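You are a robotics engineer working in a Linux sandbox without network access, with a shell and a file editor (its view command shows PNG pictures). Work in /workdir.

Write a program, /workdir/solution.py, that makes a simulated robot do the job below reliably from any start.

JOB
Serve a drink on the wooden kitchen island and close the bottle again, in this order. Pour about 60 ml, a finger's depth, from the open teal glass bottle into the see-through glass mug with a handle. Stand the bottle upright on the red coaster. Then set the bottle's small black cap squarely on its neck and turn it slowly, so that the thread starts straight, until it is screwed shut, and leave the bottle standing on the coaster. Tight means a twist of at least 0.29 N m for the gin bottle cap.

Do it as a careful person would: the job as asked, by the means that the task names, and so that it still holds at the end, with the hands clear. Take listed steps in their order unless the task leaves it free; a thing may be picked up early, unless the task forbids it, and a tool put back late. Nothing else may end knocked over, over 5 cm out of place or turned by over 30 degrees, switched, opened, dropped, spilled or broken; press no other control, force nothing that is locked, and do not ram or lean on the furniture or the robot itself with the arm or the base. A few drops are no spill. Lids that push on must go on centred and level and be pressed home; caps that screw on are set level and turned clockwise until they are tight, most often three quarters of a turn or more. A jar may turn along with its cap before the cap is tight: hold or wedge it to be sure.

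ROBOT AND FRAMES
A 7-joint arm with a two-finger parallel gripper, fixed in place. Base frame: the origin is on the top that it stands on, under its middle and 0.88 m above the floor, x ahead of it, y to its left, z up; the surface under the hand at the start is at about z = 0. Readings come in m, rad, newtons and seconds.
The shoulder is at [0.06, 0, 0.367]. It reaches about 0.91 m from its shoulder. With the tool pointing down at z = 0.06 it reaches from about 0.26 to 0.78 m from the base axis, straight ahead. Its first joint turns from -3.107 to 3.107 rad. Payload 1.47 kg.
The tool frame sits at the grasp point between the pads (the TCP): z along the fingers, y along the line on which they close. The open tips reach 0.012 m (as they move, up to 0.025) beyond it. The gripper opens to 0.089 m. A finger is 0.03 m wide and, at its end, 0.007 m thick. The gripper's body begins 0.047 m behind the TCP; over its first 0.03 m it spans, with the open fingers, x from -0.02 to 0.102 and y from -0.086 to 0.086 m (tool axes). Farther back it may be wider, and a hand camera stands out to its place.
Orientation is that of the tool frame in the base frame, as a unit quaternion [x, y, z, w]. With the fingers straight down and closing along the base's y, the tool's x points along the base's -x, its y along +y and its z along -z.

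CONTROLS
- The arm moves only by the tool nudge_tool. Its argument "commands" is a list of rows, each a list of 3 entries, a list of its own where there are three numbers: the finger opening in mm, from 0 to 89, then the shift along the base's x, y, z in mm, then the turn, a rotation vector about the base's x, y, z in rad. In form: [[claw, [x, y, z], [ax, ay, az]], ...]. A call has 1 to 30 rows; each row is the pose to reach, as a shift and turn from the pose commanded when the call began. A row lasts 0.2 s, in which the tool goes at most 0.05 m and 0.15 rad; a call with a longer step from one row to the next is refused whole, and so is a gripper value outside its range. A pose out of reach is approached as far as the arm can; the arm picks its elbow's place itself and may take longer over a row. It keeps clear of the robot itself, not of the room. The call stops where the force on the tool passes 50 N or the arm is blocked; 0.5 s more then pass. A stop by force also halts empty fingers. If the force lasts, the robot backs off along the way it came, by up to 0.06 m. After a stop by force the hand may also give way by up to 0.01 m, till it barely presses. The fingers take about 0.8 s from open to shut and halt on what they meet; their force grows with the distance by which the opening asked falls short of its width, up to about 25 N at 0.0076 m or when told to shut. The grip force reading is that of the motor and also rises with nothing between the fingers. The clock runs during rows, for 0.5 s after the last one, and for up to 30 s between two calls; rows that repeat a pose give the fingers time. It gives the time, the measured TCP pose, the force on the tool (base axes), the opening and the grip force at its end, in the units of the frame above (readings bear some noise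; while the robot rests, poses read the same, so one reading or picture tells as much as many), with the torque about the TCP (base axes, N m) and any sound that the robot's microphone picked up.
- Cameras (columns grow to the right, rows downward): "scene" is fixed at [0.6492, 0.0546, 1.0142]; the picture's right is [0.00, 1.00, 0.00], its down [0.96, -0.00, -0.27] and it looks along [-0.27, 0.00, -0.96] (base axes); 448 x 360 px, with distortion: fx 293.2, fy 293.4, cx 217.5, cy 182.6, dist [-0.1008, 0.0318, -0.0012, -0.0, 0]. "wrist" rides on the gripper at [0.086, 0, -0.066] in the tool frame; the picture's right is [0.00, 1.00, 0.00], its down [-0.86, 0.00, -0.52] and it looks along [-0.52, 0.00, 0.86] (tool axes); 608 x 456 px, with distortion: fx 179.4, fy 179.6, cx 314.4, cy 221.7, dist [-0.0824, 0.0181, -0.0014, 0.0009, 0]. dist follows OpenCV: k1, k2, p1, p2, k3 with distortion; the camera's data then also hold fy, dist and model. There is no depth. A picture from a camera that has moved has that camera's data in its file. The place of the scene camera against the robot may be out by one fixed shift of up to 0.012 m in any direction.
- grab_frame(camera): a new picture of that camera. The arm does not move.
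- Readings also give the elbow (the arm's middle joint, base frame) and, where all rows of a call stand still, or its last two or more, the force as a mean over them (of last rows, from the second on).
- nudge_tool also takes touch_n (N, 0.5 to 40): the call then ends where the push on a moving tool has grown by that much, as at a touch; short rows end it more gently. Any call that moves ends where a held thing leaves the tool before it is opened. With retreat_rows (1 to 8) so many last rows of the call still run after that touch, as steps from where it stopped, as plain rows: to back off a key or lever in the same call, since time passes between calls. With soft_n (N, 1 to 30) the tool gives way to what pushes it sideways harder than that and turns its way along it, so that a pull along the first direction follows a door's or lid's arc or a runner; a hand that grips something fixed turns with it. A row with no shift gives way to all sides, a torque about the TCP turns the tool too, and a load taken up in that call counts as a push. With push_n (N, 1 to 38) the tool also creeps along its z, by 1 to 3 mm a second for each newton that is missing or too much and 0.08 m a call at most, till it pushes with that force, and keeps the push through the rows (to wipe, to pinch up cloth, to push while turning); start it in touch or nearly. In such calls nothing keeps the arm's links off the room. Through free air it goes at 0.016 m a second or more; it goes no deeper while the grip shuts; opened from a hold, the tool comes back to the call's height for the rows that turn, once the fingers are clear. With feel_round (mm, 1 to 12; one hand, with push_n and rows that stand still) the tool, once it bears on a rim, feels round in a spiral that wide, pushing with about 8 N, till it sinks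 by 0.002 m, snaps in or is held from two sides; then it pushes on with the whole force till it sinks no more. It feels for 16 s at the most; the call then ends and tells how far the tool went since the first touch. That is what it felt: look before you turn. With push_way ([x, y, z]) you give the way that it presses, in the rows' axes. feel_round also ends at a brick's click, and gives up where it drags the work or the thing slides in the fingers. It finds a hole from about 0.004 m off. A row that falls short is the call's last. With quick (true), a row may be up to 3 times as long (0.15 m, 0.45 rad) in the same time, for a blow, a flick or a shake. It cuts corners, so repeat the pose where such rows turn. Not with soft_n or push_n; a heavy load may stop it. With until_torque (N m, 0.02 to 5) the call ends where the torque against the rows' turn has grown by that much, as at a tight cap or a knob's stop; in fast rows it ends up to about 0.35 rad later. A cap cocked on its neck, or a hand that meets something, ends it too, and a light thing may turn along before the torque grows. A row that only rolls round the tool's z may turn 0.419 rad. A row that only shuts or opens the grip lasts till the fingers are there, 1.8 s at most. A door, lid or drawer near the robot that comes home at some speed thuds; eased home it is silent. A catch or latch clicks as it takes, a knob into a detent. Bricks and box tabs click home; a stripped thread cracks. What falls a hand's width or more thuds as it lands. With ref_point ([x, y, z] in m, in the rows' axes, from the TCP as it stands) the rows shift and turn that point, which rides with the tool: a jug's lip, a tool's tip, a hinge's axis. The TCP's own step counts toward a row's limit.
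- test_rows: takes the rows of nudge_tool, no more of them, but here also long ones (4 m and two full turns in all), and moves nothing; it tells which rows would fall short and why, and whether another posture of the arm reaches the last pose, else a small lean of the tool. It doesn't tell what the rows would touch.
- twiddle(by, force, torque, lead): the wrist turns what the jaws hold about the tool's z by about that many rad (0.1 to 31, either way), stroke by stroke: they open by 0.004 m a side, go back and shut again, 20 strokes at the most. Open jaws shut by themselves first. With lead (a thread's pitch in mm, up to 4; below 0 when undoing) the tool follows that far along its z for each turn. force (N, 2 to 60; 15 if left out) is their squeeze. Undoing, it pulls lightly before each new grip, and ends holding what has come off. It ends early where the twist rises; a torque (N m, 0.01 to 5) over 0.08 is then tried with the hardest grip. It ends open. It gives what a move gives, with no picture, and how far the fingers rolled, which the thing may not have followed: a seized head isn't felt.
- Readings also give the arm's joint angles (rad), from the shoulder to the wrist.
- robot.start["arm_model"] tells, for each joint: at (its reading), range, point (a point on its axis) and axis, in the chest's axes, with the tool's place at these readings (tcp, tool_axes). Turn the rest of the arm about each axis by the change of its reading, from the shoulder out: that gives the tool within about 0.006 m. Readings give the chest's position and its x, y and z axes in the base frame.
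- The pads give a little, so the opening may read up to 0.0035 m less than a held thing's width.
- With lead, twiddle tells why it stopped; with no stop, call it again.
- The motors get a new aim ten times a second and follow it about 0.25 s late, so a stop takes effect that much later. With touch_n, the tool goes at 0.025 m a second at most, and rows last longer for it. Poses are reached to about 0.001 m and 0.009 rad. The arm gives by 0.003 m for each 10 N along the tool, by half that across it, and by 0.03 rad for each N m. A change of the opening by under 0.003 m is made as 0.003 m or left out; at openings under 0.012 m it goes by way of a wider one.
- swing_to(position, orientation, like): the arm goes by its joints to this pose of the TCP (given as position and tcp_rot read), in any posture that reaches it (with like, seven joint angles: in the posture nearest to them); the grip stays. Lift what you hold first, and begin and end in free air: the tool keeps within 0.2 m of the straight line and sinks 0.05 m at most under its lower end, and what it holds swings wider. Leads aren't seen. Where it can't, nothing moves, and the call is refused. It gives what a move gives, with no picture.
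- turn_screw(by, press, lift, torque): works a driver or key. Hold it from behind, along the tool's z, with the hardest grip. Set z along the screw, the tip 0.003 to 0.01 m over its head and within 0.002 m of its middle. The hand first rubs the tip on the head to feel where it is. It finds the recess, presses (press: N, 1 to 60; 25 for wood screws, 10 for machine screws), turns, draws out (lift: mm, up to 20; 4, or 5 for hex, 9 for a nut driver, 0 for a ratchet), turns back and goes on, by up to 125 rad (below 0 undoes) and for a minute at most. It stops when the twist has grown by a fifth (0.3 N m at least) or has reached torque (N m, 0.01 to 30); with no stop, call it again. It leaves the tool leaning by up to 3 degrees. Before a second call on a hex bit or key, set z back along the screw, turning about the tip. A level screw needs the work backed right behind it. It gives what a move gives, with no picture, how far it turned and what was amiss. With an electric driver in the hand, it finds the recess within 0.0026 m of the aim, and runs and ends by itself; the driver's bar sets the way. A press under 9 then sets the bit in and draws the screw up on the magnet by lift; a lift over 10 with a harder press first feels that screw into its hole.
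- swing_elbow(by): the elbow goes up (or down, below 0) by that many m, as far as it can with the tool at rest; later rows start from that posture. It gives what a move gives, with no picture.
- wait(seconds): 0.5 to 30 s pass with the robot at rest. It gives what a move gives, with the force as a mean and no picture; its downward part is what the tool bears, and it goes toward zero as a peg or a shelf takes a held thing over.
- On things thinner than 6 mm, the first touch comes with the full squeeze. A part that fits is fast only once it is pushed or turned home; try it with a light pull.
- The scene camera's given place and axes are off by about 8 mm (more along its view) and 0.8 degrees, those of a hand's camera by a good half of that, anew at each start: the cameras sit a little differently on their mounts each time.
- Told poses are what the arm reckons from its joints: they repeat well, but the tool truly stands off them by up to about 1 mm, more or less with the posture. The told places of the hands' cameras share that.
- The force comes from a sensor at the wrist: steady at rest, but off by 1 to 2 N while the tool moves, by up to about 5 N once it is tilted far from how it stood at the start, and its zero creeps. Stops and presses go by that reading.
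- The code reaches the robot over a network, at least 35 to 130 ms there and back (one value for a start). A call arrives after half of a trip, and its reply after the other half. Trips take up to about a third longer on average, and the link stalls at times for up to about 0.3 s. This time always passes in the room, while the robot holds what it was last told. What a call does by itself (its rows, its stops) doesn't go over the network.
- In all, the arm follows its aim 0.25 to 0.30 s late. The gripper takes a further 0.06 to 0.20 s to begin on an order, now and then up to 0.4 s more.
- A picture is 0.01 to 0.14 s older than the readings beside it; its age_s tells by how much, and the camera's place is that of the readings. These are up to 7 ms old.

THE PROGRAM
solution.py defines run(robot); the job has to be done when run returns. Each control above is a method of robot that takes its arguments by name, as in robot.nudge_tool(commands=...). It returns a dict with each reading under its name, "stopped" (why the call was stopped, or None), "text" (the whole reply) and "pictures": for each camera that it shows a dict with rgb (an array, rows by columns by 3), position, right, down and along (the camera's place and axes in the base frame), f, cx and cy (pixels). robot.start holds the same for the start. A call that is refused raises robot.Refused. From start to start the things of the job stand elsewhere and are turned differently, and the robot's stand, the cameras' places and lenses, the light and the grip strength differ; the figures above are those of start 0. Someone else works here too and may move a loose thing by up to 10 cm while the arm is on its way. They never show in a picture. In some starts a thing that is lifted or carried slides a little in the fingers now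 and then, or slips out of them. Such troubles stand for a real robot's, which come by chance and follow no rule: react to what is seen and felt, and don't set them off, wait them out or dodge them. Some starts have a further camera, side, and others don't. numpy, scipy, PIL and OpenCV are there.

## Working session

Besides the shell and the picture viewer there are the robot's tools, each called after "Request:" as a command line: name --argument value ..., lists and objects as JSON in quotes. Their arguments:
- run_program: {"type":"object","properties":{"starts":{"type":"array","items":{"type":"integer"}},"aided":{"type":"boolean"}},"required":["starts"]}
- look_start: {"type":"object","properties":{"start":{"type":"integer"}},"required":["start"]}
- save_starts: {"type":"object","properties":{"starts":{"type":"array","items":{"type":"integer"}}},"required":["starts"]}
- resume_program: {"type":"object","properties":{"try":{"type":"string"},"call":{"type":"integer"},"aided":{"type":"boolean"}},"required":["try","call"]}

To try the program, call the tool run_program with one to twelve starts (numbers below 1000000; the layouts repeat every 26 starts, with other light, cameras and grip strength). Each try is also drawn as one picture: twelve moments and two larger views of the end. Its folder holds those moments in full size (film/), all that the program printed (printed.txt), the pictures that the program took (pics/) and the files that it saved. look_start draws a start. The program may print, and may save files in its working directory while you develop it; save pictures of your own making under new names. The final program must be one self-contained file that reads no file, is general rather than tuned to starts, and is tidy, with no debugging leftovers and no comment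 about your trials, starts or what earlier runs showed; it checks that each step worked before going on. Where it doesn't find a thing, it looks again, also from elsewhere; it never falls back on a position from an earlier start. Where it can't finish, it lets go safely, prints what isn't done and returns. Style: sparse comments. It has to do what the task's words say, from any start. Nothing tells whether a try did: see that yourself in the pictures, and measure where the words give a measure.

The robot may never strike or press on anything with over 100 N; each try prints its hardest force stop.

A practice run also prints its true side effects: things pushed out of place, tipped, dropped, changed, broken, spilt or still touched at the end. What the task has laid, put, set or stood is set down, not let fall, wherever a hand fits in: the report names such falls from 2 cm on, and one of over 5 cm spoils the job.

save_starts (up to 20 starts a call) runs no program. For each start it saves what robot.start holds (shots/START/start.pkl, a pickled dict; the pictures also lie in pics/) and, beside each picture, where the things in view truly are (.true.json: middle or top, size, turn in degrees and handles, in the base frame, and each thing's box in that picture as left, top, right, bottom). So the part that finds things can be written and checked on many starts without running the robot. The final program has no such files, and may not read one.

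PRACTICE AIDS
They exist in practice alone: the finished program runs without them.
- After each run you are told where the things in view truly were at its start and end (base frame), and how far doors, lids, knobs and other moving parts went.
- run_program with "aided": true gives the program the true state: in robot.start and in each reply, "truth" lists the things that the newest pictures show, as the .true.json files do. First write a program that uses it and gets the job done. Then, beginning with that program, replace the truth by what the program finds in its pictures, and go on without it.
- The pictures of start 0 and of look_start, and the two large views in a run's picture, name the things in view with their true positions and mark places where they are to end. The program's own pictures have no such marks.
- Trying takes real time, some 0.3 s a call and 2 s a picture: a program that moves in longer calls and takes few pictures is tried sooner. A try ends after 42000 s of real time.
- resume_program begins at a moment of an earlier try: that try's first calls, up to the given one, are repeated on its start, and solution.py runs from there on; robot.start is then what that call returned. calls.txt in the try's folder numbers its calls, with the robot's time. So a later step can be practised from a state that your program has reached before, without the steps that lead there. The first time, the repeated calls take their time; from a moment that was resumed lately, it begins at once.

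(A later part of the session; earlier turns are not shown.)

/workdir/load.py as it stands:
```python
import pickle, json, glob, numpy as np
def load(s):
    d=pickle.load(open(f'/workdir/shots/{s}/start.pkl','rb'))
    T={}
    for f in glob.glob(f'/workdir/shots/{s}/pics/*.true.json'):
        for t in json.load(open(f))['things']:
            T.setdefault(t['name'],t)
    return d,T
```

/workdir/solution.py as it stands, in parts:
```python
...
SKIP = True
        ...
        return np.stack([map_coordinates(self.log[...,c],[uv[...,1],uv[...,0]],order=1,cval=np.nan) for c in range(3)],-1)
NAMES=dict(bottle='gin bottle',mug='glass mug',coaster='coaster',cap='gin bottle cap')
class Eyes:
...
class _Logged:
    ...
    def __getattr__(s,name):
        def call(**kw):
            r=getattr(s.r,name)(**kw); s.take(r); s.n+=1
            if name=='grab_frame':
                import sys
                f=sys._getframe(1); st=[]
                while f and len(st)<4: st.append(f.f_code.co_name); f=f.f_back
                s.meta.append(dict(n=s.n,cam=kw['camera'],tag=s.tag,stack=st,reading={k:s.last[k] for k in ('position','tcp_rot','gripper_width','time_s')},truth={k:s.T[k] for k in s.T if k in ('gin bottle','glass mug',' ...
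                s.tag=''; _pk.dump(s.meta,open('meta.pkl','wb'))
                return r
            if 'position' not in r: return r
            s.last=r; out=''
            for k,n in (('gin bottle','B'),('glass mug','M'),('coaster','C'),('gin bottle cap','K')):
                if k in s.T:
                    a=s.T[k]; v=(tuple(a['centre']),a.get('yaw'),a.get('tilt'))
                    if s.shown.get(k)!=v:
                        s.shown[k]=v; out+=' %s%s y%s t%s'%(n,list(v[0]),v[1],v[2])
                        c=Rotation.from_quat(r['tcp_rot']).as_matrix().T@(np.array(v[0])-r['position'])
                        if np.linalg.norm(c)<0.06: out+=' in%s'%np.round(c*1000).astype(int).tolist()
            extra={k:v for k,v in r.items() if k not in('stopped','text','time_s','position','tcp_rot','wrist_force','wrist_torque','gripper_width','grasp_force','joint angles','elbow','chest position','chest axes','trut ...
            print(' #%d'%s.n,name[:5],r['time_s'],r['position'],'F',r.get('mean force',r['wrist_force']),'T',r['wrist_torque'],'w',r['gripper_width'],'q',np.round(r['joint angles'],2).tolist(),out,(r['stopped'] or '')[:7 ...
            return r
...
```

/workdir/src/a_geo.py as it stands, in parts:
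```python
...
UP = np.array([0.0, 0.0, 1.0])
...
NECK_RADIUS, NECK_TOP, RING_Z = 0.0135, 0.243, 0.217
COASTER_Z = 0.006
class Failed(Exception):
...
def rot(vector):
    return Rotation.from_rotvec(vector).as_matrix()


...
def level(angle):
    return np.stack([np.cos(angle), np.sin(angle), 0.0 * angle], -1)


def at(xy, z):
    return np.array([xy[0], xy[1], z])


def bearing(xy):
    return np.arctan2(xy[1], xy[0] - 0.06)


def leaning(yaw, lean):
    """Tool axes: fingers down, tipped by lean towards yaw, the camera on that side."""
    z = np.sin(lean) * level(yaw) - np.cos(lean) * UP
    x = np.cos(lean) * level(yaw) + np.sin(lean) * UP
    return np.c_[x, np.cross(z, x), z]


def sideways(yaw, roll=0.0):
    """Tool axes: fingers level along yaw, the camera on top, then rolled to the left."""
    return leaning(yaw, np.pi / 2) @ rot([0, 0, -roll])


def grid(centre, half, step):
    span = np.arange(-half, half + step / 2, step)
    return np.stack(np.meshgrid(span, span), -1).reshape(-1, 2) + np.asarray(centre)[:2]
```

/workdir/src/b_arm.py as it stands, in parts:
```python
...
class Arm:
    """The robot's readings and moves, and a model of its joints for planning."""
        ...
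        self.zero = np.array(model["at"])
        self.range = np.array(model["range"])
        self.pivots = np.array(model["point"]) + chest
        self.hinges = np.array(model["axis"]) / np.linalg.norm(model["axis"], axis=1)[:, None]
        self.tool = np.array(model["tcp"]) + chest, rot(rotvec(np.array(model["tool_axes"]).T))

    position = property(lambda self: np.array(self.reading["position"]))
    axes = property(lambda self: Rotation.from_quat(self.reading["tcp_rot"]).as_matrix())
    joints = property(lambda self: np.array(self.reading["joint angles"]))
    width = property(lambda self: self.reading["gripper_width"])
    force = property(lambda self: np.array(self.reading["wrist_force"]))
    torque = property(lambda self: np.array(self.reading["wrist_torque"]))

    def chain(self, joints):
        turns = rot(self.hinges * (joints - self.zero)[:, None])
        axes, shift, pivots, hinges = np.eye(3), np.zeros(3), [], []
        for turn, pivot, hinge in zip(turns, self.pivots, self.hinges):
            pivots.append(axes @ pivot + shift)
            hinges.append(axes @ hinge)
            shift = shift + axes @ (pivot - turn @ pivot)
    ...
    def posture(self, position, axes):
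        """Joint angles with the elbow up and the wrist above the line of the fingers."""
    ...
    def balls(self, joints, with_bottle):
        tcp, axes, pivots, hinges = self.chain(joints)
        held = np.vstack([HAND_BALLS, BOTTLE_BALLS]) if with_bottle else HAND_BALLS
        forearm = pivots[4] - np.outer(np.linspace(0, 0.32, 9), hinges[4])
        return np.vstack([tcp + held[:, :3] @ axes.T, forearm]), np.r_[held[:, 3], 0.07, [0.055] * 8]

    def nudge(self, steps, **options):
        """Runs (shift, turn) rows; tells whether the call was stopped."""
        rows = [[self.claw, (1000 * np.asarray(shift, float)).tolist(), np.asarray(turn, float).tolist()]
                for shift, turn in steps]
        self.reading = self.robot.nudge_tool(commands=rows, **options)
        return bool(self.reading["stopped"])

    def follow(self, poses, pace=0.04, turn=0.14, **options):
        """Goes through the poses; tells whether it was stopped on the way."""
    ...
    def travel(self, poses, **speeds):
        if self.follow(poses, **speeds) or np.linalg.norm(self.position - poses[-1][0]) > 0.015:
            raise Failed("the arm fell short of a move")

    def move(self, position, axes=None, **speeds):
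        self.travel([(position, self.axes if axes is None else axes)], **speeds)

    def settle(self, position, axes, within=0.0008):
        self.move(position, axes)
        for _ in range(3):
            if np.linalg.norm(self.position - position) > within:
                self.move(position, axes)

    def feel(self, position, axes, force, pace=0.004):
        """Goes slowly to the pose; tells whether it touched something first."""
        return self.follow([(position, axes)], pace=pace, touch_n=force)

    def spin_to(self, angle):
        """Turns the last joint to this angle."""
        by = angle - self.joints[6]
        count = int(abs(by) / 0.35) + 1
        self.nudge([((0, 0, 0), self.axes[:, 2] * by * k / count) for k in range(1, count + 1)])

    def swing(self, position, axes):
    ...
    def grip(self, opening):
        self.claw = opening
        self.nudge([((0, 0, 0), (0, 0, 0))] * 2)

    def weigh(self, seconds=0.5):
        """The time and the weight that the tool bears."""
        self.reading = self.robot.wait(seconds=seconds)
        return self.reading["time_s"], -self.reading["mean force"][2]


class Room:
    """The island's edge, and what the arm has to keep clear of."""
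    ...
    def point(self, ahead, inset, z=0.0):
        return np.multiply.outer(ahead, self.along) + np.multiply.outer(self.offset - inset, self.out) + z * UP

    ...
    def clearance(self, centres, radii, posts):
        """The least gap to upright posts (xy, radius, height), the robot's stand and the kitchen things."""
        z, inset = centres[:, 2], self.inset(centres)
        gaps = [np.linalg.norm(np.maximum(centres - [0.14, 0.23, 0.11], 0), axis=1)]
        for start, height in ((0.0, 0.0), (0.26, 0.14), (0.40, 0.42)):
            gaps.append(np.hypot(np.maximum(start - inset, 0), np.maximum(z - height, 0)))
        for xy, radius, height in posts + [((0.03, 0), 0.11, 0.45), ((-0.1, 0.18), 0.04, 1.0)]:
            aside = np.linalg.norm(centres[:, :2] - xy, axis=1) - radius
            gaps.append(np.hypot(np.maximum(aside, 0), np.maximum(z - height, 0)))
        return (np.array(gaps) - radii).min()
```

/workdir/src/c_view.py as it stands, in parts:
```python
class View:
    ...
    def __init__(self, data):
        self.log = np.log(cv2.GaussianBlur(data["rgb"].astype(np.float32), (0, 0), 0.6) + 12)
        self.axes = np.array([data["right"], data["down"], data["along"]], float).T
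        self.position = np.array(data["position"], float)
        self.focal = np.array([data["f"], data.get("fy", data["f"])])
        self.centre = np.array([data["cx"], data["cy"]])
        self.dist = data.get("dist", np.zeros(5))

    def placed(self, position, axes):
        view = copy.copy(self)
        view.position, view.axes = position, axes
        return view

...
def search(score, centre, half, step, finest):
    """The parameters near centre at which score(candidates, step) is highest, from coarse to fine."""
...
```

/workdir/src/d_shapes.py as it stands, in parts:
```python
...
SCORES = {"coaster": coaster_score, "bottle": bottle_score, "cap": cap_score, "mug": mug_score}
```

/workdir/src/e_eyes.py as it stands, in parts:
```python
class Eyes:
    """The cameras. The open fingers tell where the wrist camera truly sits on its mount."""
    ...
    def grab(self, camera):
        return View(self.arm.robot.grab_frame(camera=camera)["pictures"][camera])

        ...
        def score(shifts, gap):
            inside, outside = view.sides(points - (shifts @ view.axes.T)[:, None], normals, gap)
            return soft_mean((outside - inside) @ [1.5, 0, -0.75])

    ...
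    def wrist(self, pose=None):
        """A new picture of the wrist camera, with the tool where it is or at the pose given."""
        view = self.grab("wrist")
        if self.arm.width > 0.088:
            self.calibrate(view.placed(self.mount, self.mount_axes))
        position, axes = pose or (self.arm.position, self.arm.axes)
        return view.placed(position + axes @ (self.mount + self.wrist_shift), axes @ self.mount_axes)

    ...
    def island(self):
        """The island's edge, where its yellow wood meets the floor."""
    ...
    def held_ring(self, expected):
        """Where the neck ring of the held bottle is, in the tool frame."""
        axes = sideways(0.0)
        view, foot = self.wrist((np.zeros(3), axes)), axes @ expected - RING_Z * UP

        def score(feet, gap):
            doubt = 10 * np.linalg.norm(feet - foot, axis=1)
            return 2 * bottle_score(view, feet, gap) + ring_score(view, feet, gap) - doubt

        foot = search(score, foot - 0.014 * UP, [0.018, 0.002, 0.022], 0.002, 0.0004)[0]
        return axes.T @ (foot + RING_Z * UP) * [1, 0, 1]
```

```bash
cd /workdir && sed -i 's/doubt = 10 \*/doubt = 15 */; s/foot - 0.014 \* UP, \[0.018, 0.002, 0.022\]/foot - 0.018 * UP, [0.018, 0.002, 0.02]/' src/e_eyes.py && cat > src/f_job.py <<'EOF'


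GRASP_Z, CARRY_Z, HIGH_Z, CAP_CARRY_Z = 0.118, 0.27, 0.36, 0.31
DRINK_N = 0.57
TIGHT_NM, PRESS_N = 0.3, 37
SURVEY_SCORE = {"coaster": 0.45, "bottle": 0.3, "cap": 0.3, "mug": 0.35}
STEPS = ("pour the drink", "stand the bottle on the coaster", "set the cap on", "screw the cap shut")
POUR, STAND, CAP_ON, SCREW = STEPS


class Job:
    def __init__(self, robot):
        self.arm = Arm(robot)
        self.eyes = Eyes(self.arm)
        self.room = None
        self.place = {}
        self.done = set()
        self.poured = 0.0
        self.holding = None
        self.ring = self.first_ring = self.weight = None

    def work(self):
        self.survey()
        if STAND not in self.done:
            self.take_bottle()
            if POUR not in self.done:
                self.pour()
            self.stand_bottle()
        if CAP_ON not in self.done:
            self.set_cap(*self.take_cap())
        self.screw_cap()
        self.tighten()

    # Planning

    def posts(self, *names):
        sizes = {"bottle": [(0.045, 0.19), (0.02, 0.255)], "mug": [(0.04, 0.1), (0.06, 0.085)]}
        return [(self.place[name], *size) for name in names for size in sizes[name]]

    def choose(self, options, posts=(), with_bottle=False):
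        """Of (cost, choice, poses) options, the choice whose poses suit the arm best."""
        best = (np.inf, None)
        for cost, choice, poses in sorted(options, key=lambda option: option[0]):
            extra = 0
            for pose in poses:
                joints = self.arm.posture(*pose) if cost + extra < best[0] else None
                gap = -1 if joints is None else self.room.clearance(*self.arm.balls(joints, with_bottle), posts)
                if gap < -0.01:
                    break
                strain = max(0, abs(joints[6]) - 2.8) + abs(joints[2]) + max(0, 1.2 - joints[3]) / 2
                extra = max(extra, 3 * strain + 40 * max(0, 0.04 - gap))
            else:
                best = min(best, (cost + extra, choice), key=lambda pair: pair[0])
        if best[1] is None:
            raise Failed("there is no free way for the arm")
        return best[1]

    def side_way(self, spot):
        """The yaw from which to hold a bottle standing at spot, and how far to draw back from it."""
        options = []
        for yaw in np.arange(-2.6, 0.05, 0.1) + self.room.yaw:
            for back in (0.17, 0.12, 0.075):
                poses = [(at(spot, z) - by * level(yaw), sideways(yaw))
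                         for by, z in ((0, GRASP_Z), (back, GRASP_Z), (back, HIGH_Z))]
                options.append((0.5 * abs(yaw - self.room.yaw + 1.3) + 15 * (0.17 - back), (yaw, back), poses))
        return self.choose(options, self.posts("mug"))

    def rise(self):
        position = self.arm.position
        if position[2] < HIGH_Z - 0.02:
            reach = np.hypot(position[0] - 0.06, position[1])
            self.arm.follow([(at(position, HIGH_Z) - max(0, reach - 0.7) * level(bearing(position)), self.arm.axes)])

    # Finding things

    def locate(self, score, views, near, reach, z=0.0, step=0.006, avoid=()):
        """The spot on the island's free strip where a shape fits best, and its mean score in the views."""
        def fit(spots, gap):
            feet = self.room.point(*spots.T, z)
            free = (spots[:, 1] > 0) & (spots[:, 1] < 0.32)
            for spot in avoid:
                free &= np.linalg.norm(feet[:, :2] - spot, axis=1) > 0.06
            return np.where(free, sum(score(view, feet, gap) for view in views) / len(views), -1)

        centre = near[:2] @ self.room.along[:2], self.room.inset(near)
        spot, value = search(fit, centre, reach, step, step / 6)
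        return self.room.point(*spot)[:2], value

    def survey(self):
        """Looks along the island from its side, from more and more places till all is found."""
        self.rise()
        self.room = self.room or self.eyes.island()
        names = [name for name, step in (("coaster", STAND), ("bottle", None), ("cap", CAP_ON), ("mug", None))
                 if step not in self.done]
        views = []
        for ahead, inset in ((0.4, -0.08), (0.62, -0.08), (0.5, 0.02), (0.72, 0.0)):
            poses = [(self.room.point(ahead, inset, 0.4), leaning(self.room.yaw + turn, 0.9))
                     for turn in (-1.1, -0.9, -0.7, -0.5, -0.3)]
            self.arm.swing(*self.choose([(0.3 * k, pose, [pose]) for k, pose in enumerate(poses)]))
            views.append(self.eyes.wrist())
            if len(views) > 1:
                missing = self.find_all(names, views[-3:])
                if not missing:
                    return
        self.room = None
        raise Failed(f"the {missing} is not to be seen")

    def find_all(self, names, views):
        """Finds the things in the wrist views and the scene; tells the first that is missing."""
        scene, found = self.eyes.scene(), {}
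        for name in names:
            spot, value = self.locate(SCORES[name], views if name == "coaster" else views + [scene],
                                      self.room.point(0.55, 0.16), (0.42, 0.16), step=0.007,
                                      avoid=found.values() if name == "mug" else ())
            if value < SURVEY_SCORE[name]:
                return name
            found[name] = spot
            if name == "coaster":
                seen, value = self.locate(coaster_score, [scene], spot, 0.04)
                if value > 0.6:
                    self.eyes.scene_shift += at(spot - seen, 0)
                    scene = scene.placed(scene.position + at(spot - seen, 0), scene.axes)
        self.place.update(found)

    def refind(self, name, views, least, z=0.0, needed=True):
        """Looks for a thing near where it was; tells how far it has gone."""
        was = self.place[name]
        spot, value = self.locate(SCORES[name], views, was, 0.13, z, 0.005)
        if value > least:
            self.place[name] = spot
        elif needed:
            raise Failed(f"the {name} is not where it was")
        return np.linalg.norm(self.place[name] - was)

    def bottle_z(self):
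        on_coaster = np.linalg.norm(self.place["bottle"] - self.place["coaster"]) < 0.045
        return COASTER_Z if on_coaster else 0.0

    def check_standing(self, within):
        if np.linalg.norm(self.place["bottle"] - self.place["coaster"]) > within:
            self.done.discard(STAND)
            raise Failed("the bottle is off the middle of the coaster")

    # The bottle

    def take_bottle(self):
        arm, eyes = self.arm, self.eyes
        for _ in range(4):
            yaw, back = self.side_way(self.place["bottle"])
            axes, way, z = sideways(yaw), level(yaw), self.bottle_z()
            self.rise()
            arm.swing(at(self.place["bottle"], HIGH_Z) - back * way, axes)
            scene = [eyes.scene()]
            if max(self.refind(name, scene, 0.6, needed=False) for name in ("bottle", "mug")) > 0.03:
                continue
            arm.move(at(self.place["bottle"], GRASP_Z) - back * way, axes)
            if self.refind("bottle", [eyes.wrist()], 0.25, z) > 0.03:
                continue
            arm.settle(at(self.place["bottle"], GRASP_Z + z) - 0.08 * way, axes, 0.002)
            if self.refind("bottle", [eyes.wrist()], 0.25, z) < 0.012:
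                break
        else:
            raise Failed("the bottle does not stay in its place")
        grasp = at(self.place["bottle"], GRASP_Z + z)
        arm.settle(grasp - 0.055 * way, axes)
        arm.feel(grasp, axes, 4, 0.008)
        if np.linalg.norm(arm.position - grasp) > 0.006:
            raise Failed("the fingers did not get round the bottle")
        arm.grip(0)
        if not 0.076 < arm.width < 0.086:
            raise Failed("the bottle was not grasped")
        self.holding, empty = "bottle", arm.force[2]
        self.ring = self.first_ring = eyes.held_ring(np.array([RING_Z - GRASP_Z, 0, 0]))
        arm.move(grasp + 0.02 * UP, axes, pace=0.005)
        self.weight = empty - arm.force[2]
        self.check_hold(0.008)

    def check_hold(self, slide=np.inf):
        """Sees how the bottle sits in the fingers now."""
        if self.arm.width < 0.076:
            raise Failed("the bottle slipped out")
        self.ring = self.eyes.held_ring(self.ring)
        if self.first_ring[0] - self.ring[0] > slide:
            raise Failed("the bottle slid in the fingers")

    def carry(self, position, yaw, roll):
        """Takes the bottle to another pose, turning it about the point that suits the arm."""
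        axes, options = self.arm.axes, []
        yaw0 = yaw + (np.arctan2(axes[1, 2], axes[0, 2]) - yaw + np.pi) % (2 * np.pi) - np.pi
        for lever in (0.0, 0.1, 0.2, 0.3):
            start = np.r_[self.arm.position - lever * level(yaw0), yaw0, np.arctan2(axes[2, 1], axes[2, 0])]
            poses = [(step[:3] + lever * level(step[3]), sideways(*step[3:]))
                     for step in np.linspace(start, np.r_[position - lever * level(yaw), yaw, roll], 7)[1:]]
            options.append((lever, poses, poses[:-1]))
        self.arm.travel(self.choose(options, with_bottle=True), pace=0.025, turn=0.1)

    def upright_pose(self, foot, yaw):
        """The tool pose that stands the bottle upright on foot, as it sits in the fingers now."""
        pitch = np.arctan2(self.ring[2] - self.first_ring[2], self.ring[0])
        axes = sideways(yaw) @ rot([0, pitch, 0])
        return foot + RING_Z * UP - axes @ self.ring, axes

    def set_down(self, spot, z, yaw, back):
        arm = self.arm
        if arm.position[2] > 0.2:
            position, axes = self.upright_pose(at(spot, z + 0.04), yaw)
            arm.travel([(at(position, CARRY_Z), axes), (position, axes)], pace=0.02)
            self.check_hold()
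            arm.move(*self.upright_pose(at(spot, z + 0.03), yaw), pace=0.01)
        position, axes = self.upright_pose(at(spot, z - 0.015), yaw)
        if not arm.feel(position, axes, 5):
            raise Failed("nothing was felt under the bottle")
        self.place["bottle"] = spot
        self.draw_back(back)

    def draw_back(self, by):
        arm = self.arm
        arm.grip(89)
        self.holding = None
        start, way = arm.position, arm.axes[:, 2] * [1, 1, 0]
        arm.move(start - 0.06 * way, pace=0.012)
        arm.move(start - by * way)

    def stand_bottle(self):
        for _ in range(4):
            yaw, back = self.side_way(self.place["coaster"])
            self.carry(at(self.place["coaster"], CARRY_Z) - min(back, 0.1) * level(yaw), yaw, 0)
            if self.refind("coaster", [self.eyes.scene()], 0.55) < 0.03:
                break
        self.check_hold()
        self.set_down(self.place["coaster"], COASTER_Z, yaw, back)
        self.refind("bottle", [self.eyes.wrist()], 0.25, COASTER_Z)
        self.check_standing(0.012)
        self.done.add(STAND)

    # Pouring

    def pour_pose(self, yaw, tilt):
        axes = sideways(yaw, tilt)
        lip = self.ring + [NECK_TOP - RING_Z, -NECK_RADIUS, 0]
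        position = at(self.place["mug"], 0.112) - 0.018 * level(yaw + np.pi / 2) - axes @ lip
        position[2] = max(position[2], 0.125 + 0.1 * max(0, 1.3 - tilt))
        return position, axes

    def watch_pose(self):
        """A pose on the way to the mug from which the wrist camera sees it beside the bottle."""
        options = []
        for turn in np.arange(-3.0, -1.5, 0.1):
            for back in (0.1, 0.05):
                yaw = self.room.yaw + turn
                position = at(self.place["mug"], 0.24) - 0.1 * level(yaw + np.pi / 2) - back * level(yaw)
                options.append((abs(turn + 2.6) + 6 * (0.1 - back), (position, yaw), [(position, sideways(yaw, 0.9))]))
        return self.choose(options, with_bottle=True)

    def pour_way(self):
        options = [(abs(turn + 2.6), yaw, [self.pour_pose(yaw, tilt) for tilt in (1.3, 1.8, 0.9)])
                   for turn in np.arange(-3.6, -1.9, 0.1) for yaw in [turn + self.room.yaw]]
        return self.choose(options, with_bottle=True)

    def pour(self):
        arm, eyes = self.arm, self.eyes
        for _ in range(4):
            arm.move(at(arm.position, CARRY_Z), pace=0.02)
            self.carry(*self.watch_pose(), 0.9)
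            if self.refind("mug", [eyes.wrist(), eyes.scene()], 0.33) > 0.03:
                continue
            self.check_hold(0.028)
            yaw = self.pour_way()
            self.carry(at(self.pour_pose(yaw, 0.9)[0], 0.24), yaw, 0.9)
            arm.move(*self.pour_pose(yaw, 0.9), pace=0.015)
            if self.refind("mug", [eyes.wrist(), eyes.scene()], 0.42, needed=False) < 0.02:
                break
        else:
            raise Failed("the mug does not stay in its place")
        self.check_hold(0.032)
        try:
            self.meter(yaw)
        finally:
            tilt = np.arctan2(arm.axes[2, 1], arm.axes[2, 0])
            arm.follow([self.pour_pose(yaw, back) for back in np.arange(tilt - 0.1, 0.85, -0.1)], turn=0.12)
        arm.move(at(arm.position, CARRY_Z), pace=0.02)

    def meter(self, yaw):
        """Tips the bottle step by step. Only weights taken at rest compare, so the flow bridges the moves."""
        arm, flow = self.arm, 0.0
        tilt = np.clip(1.45 - 0.12 * (self.weight - 7), 0.9, 1.45)
        arm.travel([self.pour_pose(yaw, step) for step in np.linspace(0.9, tilt, 4)], pace=0.02, turn=0.07)
        self.check_hold(0.035)
        earlier, before = self.poured, arm.weigh(1.0)
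        last = before[0]
        while self.poured + 1.3 * flow < DRINK_N:
            now = arm.weigh()
            rate = (before[1] - now[1]) / (now[0] - before[0])
            self.poured += before[1] - now[1] + (flow + rate) / 2 * (before[0] - last)
            flow, last, before = rate, now[0], now
            if self.poured - earlier < 0.1 and flow < 0.012:
                self.poured = earlier
            if flow < 0.035 and self.poured < DRINK_N - 0.05:
                tilt += 0.035
                if tilt > 2.3:
                    raise Failed("the bottle has run dry")
                arm.move(*self.pour_pose(yaw, tilt))
                before = arm.weigh()
            elif flow < 0.035:
                break
        self.done.add(POUR)

    # The cap

    def cap_way(self, spot):
        options = []
        for lean in (0.0, 0.2, 0.35, 0.5, 0.65, 0.8):
            for aside in np.arange(-1.75, 1.8, 0.25):
                axes = leaning(bearing(spot) + aside, lean)
                poses = [(at(spot, z), axes) for z in (0.03, 0.12, 0.21, CAP_CARRY_Z)]
                options.append((2 * lean + 0.3 * abs(aside), (bearing(spot) + aside, lean), poses))
        return self.choose(options, self.posts("mug", "bottle"))

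    def take_cap(self):
        """Tells where the cap's foot is in the tool frame, and the lean at which the tool holds it level."""
        arm, eyes = self.arm, self.eyes
        for _ in range(4):
            self.rise()
            self.refind("cap", [eyes.scene()], 0.55, needed=False)
            yaw, lean = self.cap_way(self.place["cap"])
            axes = leaning(yaw, lean)
            arm.swing(at(self.place["cap"], HIGH_Z) - 0.06 * level(bearing(self.place["cap"])), axes)
            arm.move(at(self.place["cap"], CAP_CARRY_Z), axes)
            if self.refind("cap", [eyes.wrist()], 0.42) > 0.02:
                continue
            arm.move(at(self.place["cap"], 0.09), axes, pace=0.03)
            if self.refind("cap", [eyes.wrist()], 0.35) < 0.02:
                break
        else:
            raise Failed("the cap does not stay in its place")
        arm.settle(at(self.place["cap"], 0.055), axes, 0.0015)
        if arm.feel(at(self.place["cap"], 0.026 + 0.008 * lean), axes, 4):
            raise Failed("the fingers did not get round the cap")
        self.place["cap"] = self.locate(cap_score, [eyes.wrist()], self.place["cap"], 0.012, step=0.002)[0]
        foot = axes.T @ (at(self.place["cap"], 0) - arm.position) * [1, 0, 1]
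        arm.grip(0)
        self.holding = "cap"
        self.cap_pose = arm.position, axes
        self.check_cap()
        arm.move(arm.position + 0.02 * UP, axes, pace=0.005)
        arm.move(at(arm.position, CAP_CARRY_Z), axes, pace=0.03)
        self.check_cap()
        return foot, lean

    def check_cap(self):
        if not 0.031 < self.arm.width < 0.038:
            raise Failed("the cap is not between the fingers")

    def find_neck(self, foot, axes):
        arm, ahead = self.arm, axes[:, 0] * [1, 1, 0] / np.hypot(*axes[:2, 0])
        for _ in range(4):
            position = at(self.place["bottle"], COASTER_Z + NECK_TOP + 0.015) - axes @ foot - 0.035 * ahead
            arm.move(at(position, CAP_CARRY_Z), axes, pace=0.03)
            arm.settle(position, axes, 0.002)
            self.check_cap()
            view = [self.eyes.wrist()]
            if self.refind("bottle", view, 0.3, COASTER_Z) < 0.012:
                self.check_standing(0.025)
                return self.locate(neck_score, view, self.place["bottle"], 0.005, COASTER_Z, 0.001)[0]
        raise Failed("the bottle does not stay in its place")

    def set_cap(self, foot, lean):
        """Lowers the level cap on the neck; where it meets the rim, lifts it and tries beside that spot."""
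        arm, axes = self.arm, leaning(bearing(self.place["bottle"]), lean)
        aim = at(self.find_neck(foot, axes), COASTER_Z + NECK_TOP) - axes @ foot
        guesses = grid(aim, 0.004, 0.00015)
        odds = (1 + np.sum((guesses - aim[:2]) ** 2, axis=1) / 0.002 ** 2) ** -4
        arm.move(aim + 0.008 * UP, axes, pace=0.015)
        for _ in range(40):
            arm.move(at(guesses[odds.argmax()], aim[2] + 0.004), axes)
            if not arm.feel(arm.position - 0.012 * UP, axes, 2, 0.002):
                break
            odds *= 1 - 0.9 * np.exp(-(np.linalg.norm(guesses - arm.position[:2], axis=1) / 0.0006) ** 4)
            arm.move(arm.position + 0.004 * UP, axes)
        else:
            raise Failed("the cap did not go over the neck")
        touched = arm.feel(at(arm.position, aim[2] - 0.026), axes, 3, 0.002)
        if not touched or aim[2] - arm.position[2] < 0.012:
            raise Failed("the cap does not sit on the neck")
        self.place["bottle"] = (arm.position + arm.axes @ foot)[:2]
        arm.grip(55)
        self.holding = None
        self.done.add(CAP_ON)
        arm.move(arm.position + 0.04 * UP, axes, pace=0.015)

    def over_bottle(self, z, spin):
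        """Points the tool straight down at the cap, with the last joint at this angle."""
        arm, spot = self.arm, self.place["bottle"]
        arm.spin_to(spin)
        axes = leaning(np.arctan2(arm.axes[1, 0], arm.axes[0, 0]), 0)
        arm.settle(at(spot, z), axes)
        return axes

    def screw_cap(self):
        arm, felt = self.arm, self.place["bottle"]
        pose = at(felt, 0.3), leaning(bearing(felt), 0)
        arm.swing(*pose) if arm.position[2] > HIGH_Z else arm.move(*pose)
        if self.refind("bottle", [self.eyes.wrist()], 0.25, COASTER_Z) < 0.006:
            self.place["bottle"] = felt
        axes = self.over_bottle(0.285, -2.7)
        arm.settle(at(self.place["bottle"], 0.257), axes)
        arm.grip(0)
        if not 0.031 < arm.width < 0.038:
            self.done.discard(CAP_ON)
            raise Failed("the cap is not on the neck")
        arm.nudge([((0, 0, 0), (0, 0, 0))] * 6, push_n=5)
        for rate, count in ((0.05, 28), (0.1, 20), (0.1, 16)):
            if arm.nudge([((0, 0, 0), (0, 0, -rate * k)) for k in range(1, count + 1)], push_n=5, until_torque=0.2):
                break
        arm.grip(89)

    def tighten(self):
        """Presses the palm on the cap, so that the bottle cannot spin, and turns."""
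        arm, spot = self.arm, self.place["bottle"]
        axes = self.over_bottle(0.22, -1.5)
        arm.weigh()
        zero = arm.torque[2]
        if not arm.feel(at(spot, 0.195), axes, 3, 0.002):
            raise Failed("the cap was not felt")
        out = level(bearing(spot))
        shifted, tipped = np.zeros(3), np.zeros(3)
        for _ in range(5):
            depth = np.clip((PRESS_N - arm.force[2]) / 1600, -0.009, 0.009)
            shift = at(spot - arm.position[:2], -depth) - 0.25 * depth * out
            tip = np.cross(arm.axes[:, 2], -UP) + 0.9 * depth * np.cross(UP, out)
            arm.nudge([(shift * k / 3, tip * k / 3) for k in (1, 2, 3)])
            shifted, tipped = shifted + shift, tipped + tip
        tight = 0
        while tight < 4 and arm.joints[6] < 2.5:
            if arm.nudge([((0, 0, 0), rot(tipped) @ -UP * 0.05 * k) for k in (1, 2, 3)]):
                break
            tight += arm.torque[2] - zero > TIGHT_NM
        arm.nudge([(-shifted * k / 6, -tipped * k / 6) for k in range(1, 7)])
        arm.move(at(arm.position, 0.3), pace=0.02)
        if tight < 4:
            raise Failed("the cap did not come tight")
        self.done.add(SCREW)
        self.over_bottle(0.34, 0.0)
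        self.refind("bottle", [self.eyes.wrist(), self.eyes.scene()], 0.25, COASTER_Z, needed=False)
        self.check_standing(0.025)

    def let_go(self):
        """Puts back what the hand holds and takes the hand clear."""
        arm = self.arm
        if self.holding == "bottle" and arm.width > 0.07:
            spot = self.place["bottle"]
            yaw, back = self.side_way(spot)
            if np.linalg.norm(arm.position[:2] - spot) > 0.02:
                arm.move(at(arm.position, CARRY_Z), pace=0.02)
                self.carry(at(spot, CARRY_Z), yaw, 0)
            self.set_down(spot, self.bottle_z(), np.arctan2(arm.axes[1, 2], arm.axes[0, 2]), back)
        elif self.holding == "cap" and arm.width > 0.02 and arm.position[2] > 0.04:
            position, axes = self.cap_pose
            arm.travel([(at(arm.position, CAP_CARRY_Z), arm.axes), (at(position, CAP_CARRY_Z), axes),
                        (position + 0.025 * UP, axes)], pace=0.025)
            arm.feel(position - 0.004 * UP, axes, 3)
        elif arm.axes[2, 2] > -0.4 and np.linalg.norm(arm.position[:2] - self.place["bottle"]) < 0.075:
            self.draw_back(0.075)
        arm.grip(89)
        self.holding = None
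        self.rise()


def run(robot):
    job = Job(robot)
    for _ in range(8):
        try:
            job.work()
            return
        except (Failed, robot.Refused) as trouble:
            print("Trouble:", trouble)
        try:
            job.let_go()
        except (Failed, robot.Refused) as trouble:
            print("Trouble in letting go:", trouble)
    print("Not done:", "; ".join(step for step in STEPS if step not in job.done))
EOF
python3 - <<'EOF'
s=open('/workdir/src/b_arm.py').read()
s=s.replace("for xy, radius, height in posts + [((0.03, 0), 0.11, 0.45), ((-0.1, 0.18), 0.04, 1.0)]:","for xy, radius, height in [*posts, ((0.03, 0), 0.11, 0.45), ((-0.1, 0.18), 0.04, 1.0)]:")
open('/workdir/src/b_arm.py','w').write(s)
EOF
cat > src/z_log.py <<'EOF'


import pickle as _pk, sys as _sys, time as _time
class _Stop(Exception): pass
class _Logged:
    def __init__(s,robot):
        s.r=robot; s.start=robot.start; s.Refused=robot.Refused; s.T={}; s.meta=[]; s.last=robot.start; s.n=0; s.shown={}
        s.take(robot.start)
    def take(s,r):
        t=r.get('truth') or []
        if isinstance(t,dict): t=t.get('things',[])
        for a in t: s.T[a['name']]=a
    def __getattr__(s,name):
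        def call(**kw):
            s.n+=1; r=getattr(s.r,name)(**kw); s.take(r)
            if name=='grab_frame':
                f=_sys._getframe(1); st=[]
                while f and len(st)<6: st.append(f.f_code.co_name); f=f.f_back
                if not s.meta: print('grab keys',list(r))
                s.meta.append(dict(n=s.n,cam=kw['camera'],stack=st,reading={k:s.last[k] for k in ('position','tcp_rot','gripper_width','time_s')},truth={k:s.T[k] for k in s.T if k in ('gin bottle','glass mug','coaster','gin bottle cap')}))
                _pk.dump(s.meta,open('meta.pkl','wb'))
                if 'position' in r and np.linalg.norm(np.subtract(r['position'],s.last['position']))>0.00015: print('   drift',np.subtract(r['position'],s.last['position']))
                return r
            if 'position' not in r: return r
            s.last=r; out=''
            for k,n in (('gin bottle','B'),('glass mug','M'),('coaster','C'),('gin bottle cap','K')):
                if k in s.T:
                    a=s.T[k]; v=(tuple(a['centre']),a.get('yaw'),a.get('tilt'))
                    if s.shown.get(k)!=v:
                        s.shown[k]=v; out+=' %s%s y%s t%s'%(n,list(v[0]),v[1],v[2])
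                        c=Rotation.from_quat(r['tcp_rot']).as_matrix().T@(np.array(v[0])-r['position'])
                        if np.linalg.norm(c)<0.06: out+=' in%s'%np.round(c*1000).astype(int).tolist()
            print(' #%d'%s.n,name[:5],r['time_s'],r['position'],'F',r.get('mean force',r['wrist_force']),'T',r['wrist_torque'],'w',r['gripper_width'],'g',r['grasp_force'],'q',np.round(r['joint angles'],2).tolist(),out,(r['stopped'] or '')[:70])
            return r
        return call
def _wrap(name):
    f=getattr(Job,name)
    def g(s,*a,**k):
        print('==',name)
        if name==_STOP_AT: raise _Stop()
        if name=='meter' and _SKIP: s.done.add(POUR); return
        try: return f(s,*a,**k)
        finally:
            if name=='meter': print('  poured',s.poured,'weight',s.weight)
    setattr(Job,name,g)
for _n in 'survey take_bottle pour meter stand_bottle take_cap set_cap screw_cap tighten let_go'.split(): _wrap(_n)
_loc=Job.locate
def _locate(s,score,views,near,reach,z=0.0,step=0.006,avoid=()):
    t=_time.process_time(); spot,v=_loc(s,score,views,near,reach,z,step,avoid)
    n=score.__name__[:-6]; T=s.arm.robot.T.get(dict(bottle='gin bottle',neck='gin bottle',mug='glass mug',coaster='coaster',cap='gin bottle cap')[n]); e=''
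    if T: e='err %s'%np.round((spot-T['centre'][:2]+(0.015*level(np.radians(T['yaw']))[:2] if n=='mug' else 0))*1000,1)
    print('  >',_sys._getframe(2).f_code.co_name,n,np.round(spot,4),'%.2f'%v,np.round([score(w,at(spot,z)[None],0.001)[0] for w in views],2),e,'%.1fs'%(_time.process_time()-t),'fit %.2f'%s.eyes.finger_fit,np.round(s.eyes.wrist_shift*1000,1))
    return spot,v
Job.locate=_locate
_hr=Eyes.held_ring
def _held(s,e):
    r=_hr(s,e); print('  > ring',np.round(r*1000,1)); return r
Eyes.held_ring=_held
_run=run
def run(robot):
    import traceback
    try: _run(_Logged(robot))
    except _Stop: pass
    except Exception: traceback.print_exc(file=_sys.stdout)
    print('\n'*2500)
EOF
cat > build.sh <<'EOF'
# usage: sh build.sh final | sh build.sh STOP_AT SKIP
cat src/a_geo.py src/b_arm.py src/c_view.py src/d_shapes.py src/e_eyes.py src/f_job.py > solution.py
if [ "$1" != final ]; then printf '\n_STOP_AT,_SKIP="%s",%s\n' "$1" "${2:-0}" >> solution.py; cat src/z_log.py >> solution.py; fi
python3 -c "import ast;ast.parse(open('solution.py').read())"
EOF
sh build.sh take_bottle 1; python3 -m pyflakes solution.py 2>&1 | head
cat > t_p3.py <<'EOF'
import pickle,types,time
for f in ('a_geo','b_arm','c_view','d_shapes','e_eyes','f_job'): exec(open(f'src/{f}.py').read())
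np.set_printoptions(precision=2,suppress=True,linewidth=200)
from load import load
st=pickle.load(open('shots/3/start.pkl','rb')); job=Job(types.SimpleNamespace(start=st))
for s in range(26):
    d,T=load(s); job.room=Room({15:-0.785,20:-0.785,23:0.785}.get(s,0),0.155)
    for k,n in (('bottle','coaster'),('mug','glass mug')): job.place[k]=np.array(T[n]['centre'][:2])
    cap=job.room.point(0.77,0.13)[:2]; t=time.time()
    try:
        y,l=job.cap_way(cap); A=leaning(y,l)
        o='%.2f %.2f'%(y-bearing(cap),l),job.arm.posture(at(cap,HIGH_Z)-0.06*level(bearing(cap)),A),job.arm.posture(at(job.place['bottle'],0.31),leaning(bearing(job.place['bottle']),l))
    except Failed as e: o=e
    print(s,job.place['bottle'],job.place['mug'],np.array(T['gin bottle']['centre'][:2]),o,'%.1f'%(time.time()-t))
EOF
python3 t_p3.py
```

```text
python3.13: No module named pyflakes
0 [ 0.51 -0.02] [0.38 0.11] [0.64 0.04] ('0.00 0.20', array([ 0.04,  0.46,  0.  ,  1.39,  0.  ,  1.09, -0.  ]), array([-0.04, -0.19, -0.  ,  2.35, -0.  ,  0.78, -0.  ])) 0.0
1 [0.51 0.1 ] [0.31 0.07] [ 0.65 -0.05] ('0.00 0.20', array([ 0.04,  0.46,  0.  ,  1.39,  0.  ,  1.09, -0.  ]), array([ 0.22, -0.13, -0.  ,  2.29, -0.  ,  0.78, -0.  ])) 0.0
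2 [0.51 0.03] [0.33 0.1 ] [ 0.68 -0.04] ('0.00 0.20', array([ 0.04,  0.46,  0.  ,  1.39,  0.  ,  1.09, -0.  ]), array([ 0.06, -0.16, -0.  ,  2.33, -0.  ,  0.78, -0.  ])) 0.1
3 [0.5  0.12] [0.28 0.11] [0.61 0.02] ('0.00 0.20', array([ 0.04,  0.46,  0.  ,  1.39,  0.  ,  1.09, -0.  ]), array([ 0.26, -0.16, -0.  ,  2.32, -0.  ,  0.78, -0.  ])) 0.0
4 [0.66 0.08] [0.27 0.06] [ 0.64 -0.05] ('0.75 0.20', array([-0.01,  0.51, -0.  ,  1.3 ,  0.15,  1.2 , -0.84]), array([ 0.14,  0.33,  0.  ,  1.72,  0.  ,  0.89, -0.  ])) 0.2
5 [0.51 0.04] [ 0.27 -0.01] [ 0.65 -0.01] ('0.00 0.20', array([ 0.04,  0.46,  0.  ,  1.39,  0.  ,  1.09, -0.  ]), array([ 0.09, -0.18, -0.  ,  2.35, -0.  ,  0.78, -0.  ])) 0.0
6 [0.47 0.06] [0.2 0.1] [0.64 0.11] ('0.00 0.20', array([ 0.04,  0.46,  0.  ,  1.39,  0.  ,  1.09, -0.  ]), array([ 0.14, -0.32, -0.  ,  2.47, -0.  ,  0.78, -0.  ])) 0.0
7 [ 0.49 -0.04] [0.3  0.05] [ 0.66 -0.01] ('0.00 0.20', array([ 0.04,  0.46,  0.  ,  1.39,  0.  ,  1.09, -0.  ]), array([-0.08, -0.26, -0.  ,  2.42, -0.  ,  0.78, -0.  ])) 0.0
8 [0.52 0.08] [ 0.3 -0. ] [0.66 0.05] ('0.00 0.20', array([ 0.04,  0.46,  0.  ,  1.39,  0.  ,  1.09, -0.  ]), array([ 0.17, -0.14, -0.  ,  2.3 , -0.  ,  0.78, -0.  ])) 0.0
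9 [0.51 0.11] [0.34 0.05] [ 0.65 -0.03] ('0.00 0.20', array([ 0.04,  0.46,  0.  ,  1.39,  0.  ,  1.09, -0.  ]), array([ 0.23, -0.13, -0.  ,  2.3 , -0.  ,  0.78, -0.  ])) 0.0
10 [ 0.5  -0.02] [0.25 0.04] [0.62 0.08] ('0.00 0.20', array([ 0.04,  0.46,  0.  ,  1.39,  0.  ,  1.09, -0.  ]), array([-0.05, -0.21, -0.  ,  2.38, -0.  ,  0.78, -0.  ])) 0.0
11 [0.52 0.01] [0.3 0.1] [0.77 0.1 ] ('0.00 0.20', array([ 0.04,  0.46,  0.  ,  1.39,  0.  ,  1.09, -0.  ]), array([ 0.02, -0.13, -0.  ,  2.3 , -0.  ,  0.78, -0.  ])) 0.1
12 [ 0.5  -0.05] [0.36 0.08] [0.51 0.11] ('0.00 0.20', array([ 0.04,  0.46,  0.  ,  1.39,  0.  ,  1.09, -0.  ]), array([-0.11, -0.19, -0.  ,  2.36, -0.  ,  0.78, -0.  ])) 0.0
13 [ 0.51 -0.01] [0.3 0.1] [ 0.65 -0.02] ('0.00 0.20', array([ 0.04,  0.46,  0.  ,  1.39,  0.  ,  1.09, -0.  ]), array([-0.03, -0.18, -0.  ,  2.34, -0.  ,  0.78, -0.  ])) 0.0
14 [ 0.49 -0.05] [0.39 0.07] [0.6  0.08] ('0.00 0.20', array([ 0.04,  0.46,  0.  ,  1.39,  0.  ,  1.09, -0.  ]), array([-0.11, -0.25, -0.  ,  2.41, -0.  ,  0.78, -0.  ])) 0.0
15 [ 0.29 -0.2 ] [ 0.21 -0.06] [ 0.49 -0.4 ] ('0.00 0.35', array([-0.81,  0.41,  0.  ,  1.53, -0.  ,  0.86, -0.  ]), array([-0.73, -0.87, -0.  ,  2.89, -0.  ,  0.77, -0.  ])) 0.1
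16 [ 0.64 -0.03] [0.24 0.06] [0.69 0.11] ('-1.00 0.35', array([ 0.13,  0.49,  0.  ,  1.36, -0.34,  1.15,  1.22]), array([-0.04,  0.16,  0.  ,  2.02, -0.  ,  0.61, -0.  ])) 0.2
17 [ 0.41 -0.03] [0.25 0.05] [0.64 0.02] ('0.00 0.20', array([ 0.04,  0.46,  0.  ,  1.39,  0.  ,  1.09, -0.  ]), array([-0.1 , -0.55, -0.  ,  2.65, -0.  ,  0.84, -0.  ])) 0.0
18 [ 0.52 -0.02] [0.24 0.12] [ 0.68 -0.04] ('-0.50 0.20', array([ 0.07,  0.48,  0.  ,  1.35, -0.11,  1.14,  0.57]), array([-0.05, -0.13, -0.  ,  2.3 , -0.  ,  0.78, -0.  ])) 0.0
19 [ 0.37 -0.05] [0.3 0.1] [0.64 0.04] ('0.00 0.20', array([ 0.04,  0.46,  0.  ,  1.39,  0.  ,  1.09, -0.  ]), array([-0.16, -0.71, -0.  ,  2.75, -0.  ,  0.9 , -0.  ])) 0.0
20 [ 0.37 -0.26] [ 0.16 -0.18] [ 0.58 -0.63] ('0.00 0.35', array([-0.81,  0.41,  0.  ,  1.53, -0.  ,  0.86, -0.  ]), array([-0.7 , -0.41, -0.  ,  2.62, -0.  ,  0.59, -0.  ])) 0.1
21 [ 0.54 -0.04] [ 0.24 -0.02] [0.77 0.11] ('-0.50 0.20', array([ 0.07,  0.48,  0.  ,  1.35, -0.11,  1.14,  0.57]), array([-0.08, -0.08, -0.  ,  2.24, -0.  ,  0.78, -0.  ])) 0.0
22 [0.49 0.07] [ 0.3  -0.02] [ 0.66 -0.04] ('0.00 0.20', array([ 0.04,  0.46,  0.  ,  1.39,  0.  ,  1.09, -0.  ]), array([ 0.15, -0.23, -0.  ,  2.4 , -0.  ,  0.78, -0.  ])) 0.0
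23 [0.27 0.36] [0.22 0.19] [0.49 0.42] ('0.00 0.35', array([ 0.88,  0.42, -0.  ,  1.51,  0.  ,  0.86, -0.  ]), array([ 1.04, -0.39, -0.  ,  2.6 ,  0.  ,  0.58, -0.  ])) 0.1
24 [0.49 0.02] [0.37 0.01] [0.66 0.09] ('0.00 0.20', array([ 0.04,  0.46,  0.  ,  1.39,  0.  ,  1.09, -0.  ]), array([ 0.05, -0.24, -0.  ,  2.4 , -0.  ,  0.78, -0.  ])) 0.0
25 [0.51 0.01] [0.34 0.08] [0.63 0.08] ('0.00 0.20', array([ 0.04,  0.46,  0.  ,  1.39,  0.  ,  1.09, -0.  ]), array([ 0.02, -0.2 , -0.  ,  2.36, -0.  ,  0.78, -0.  ])) 0.0
```

```bash
cd /workdir && sh build.sh none 1
```

```text
(no output)
```

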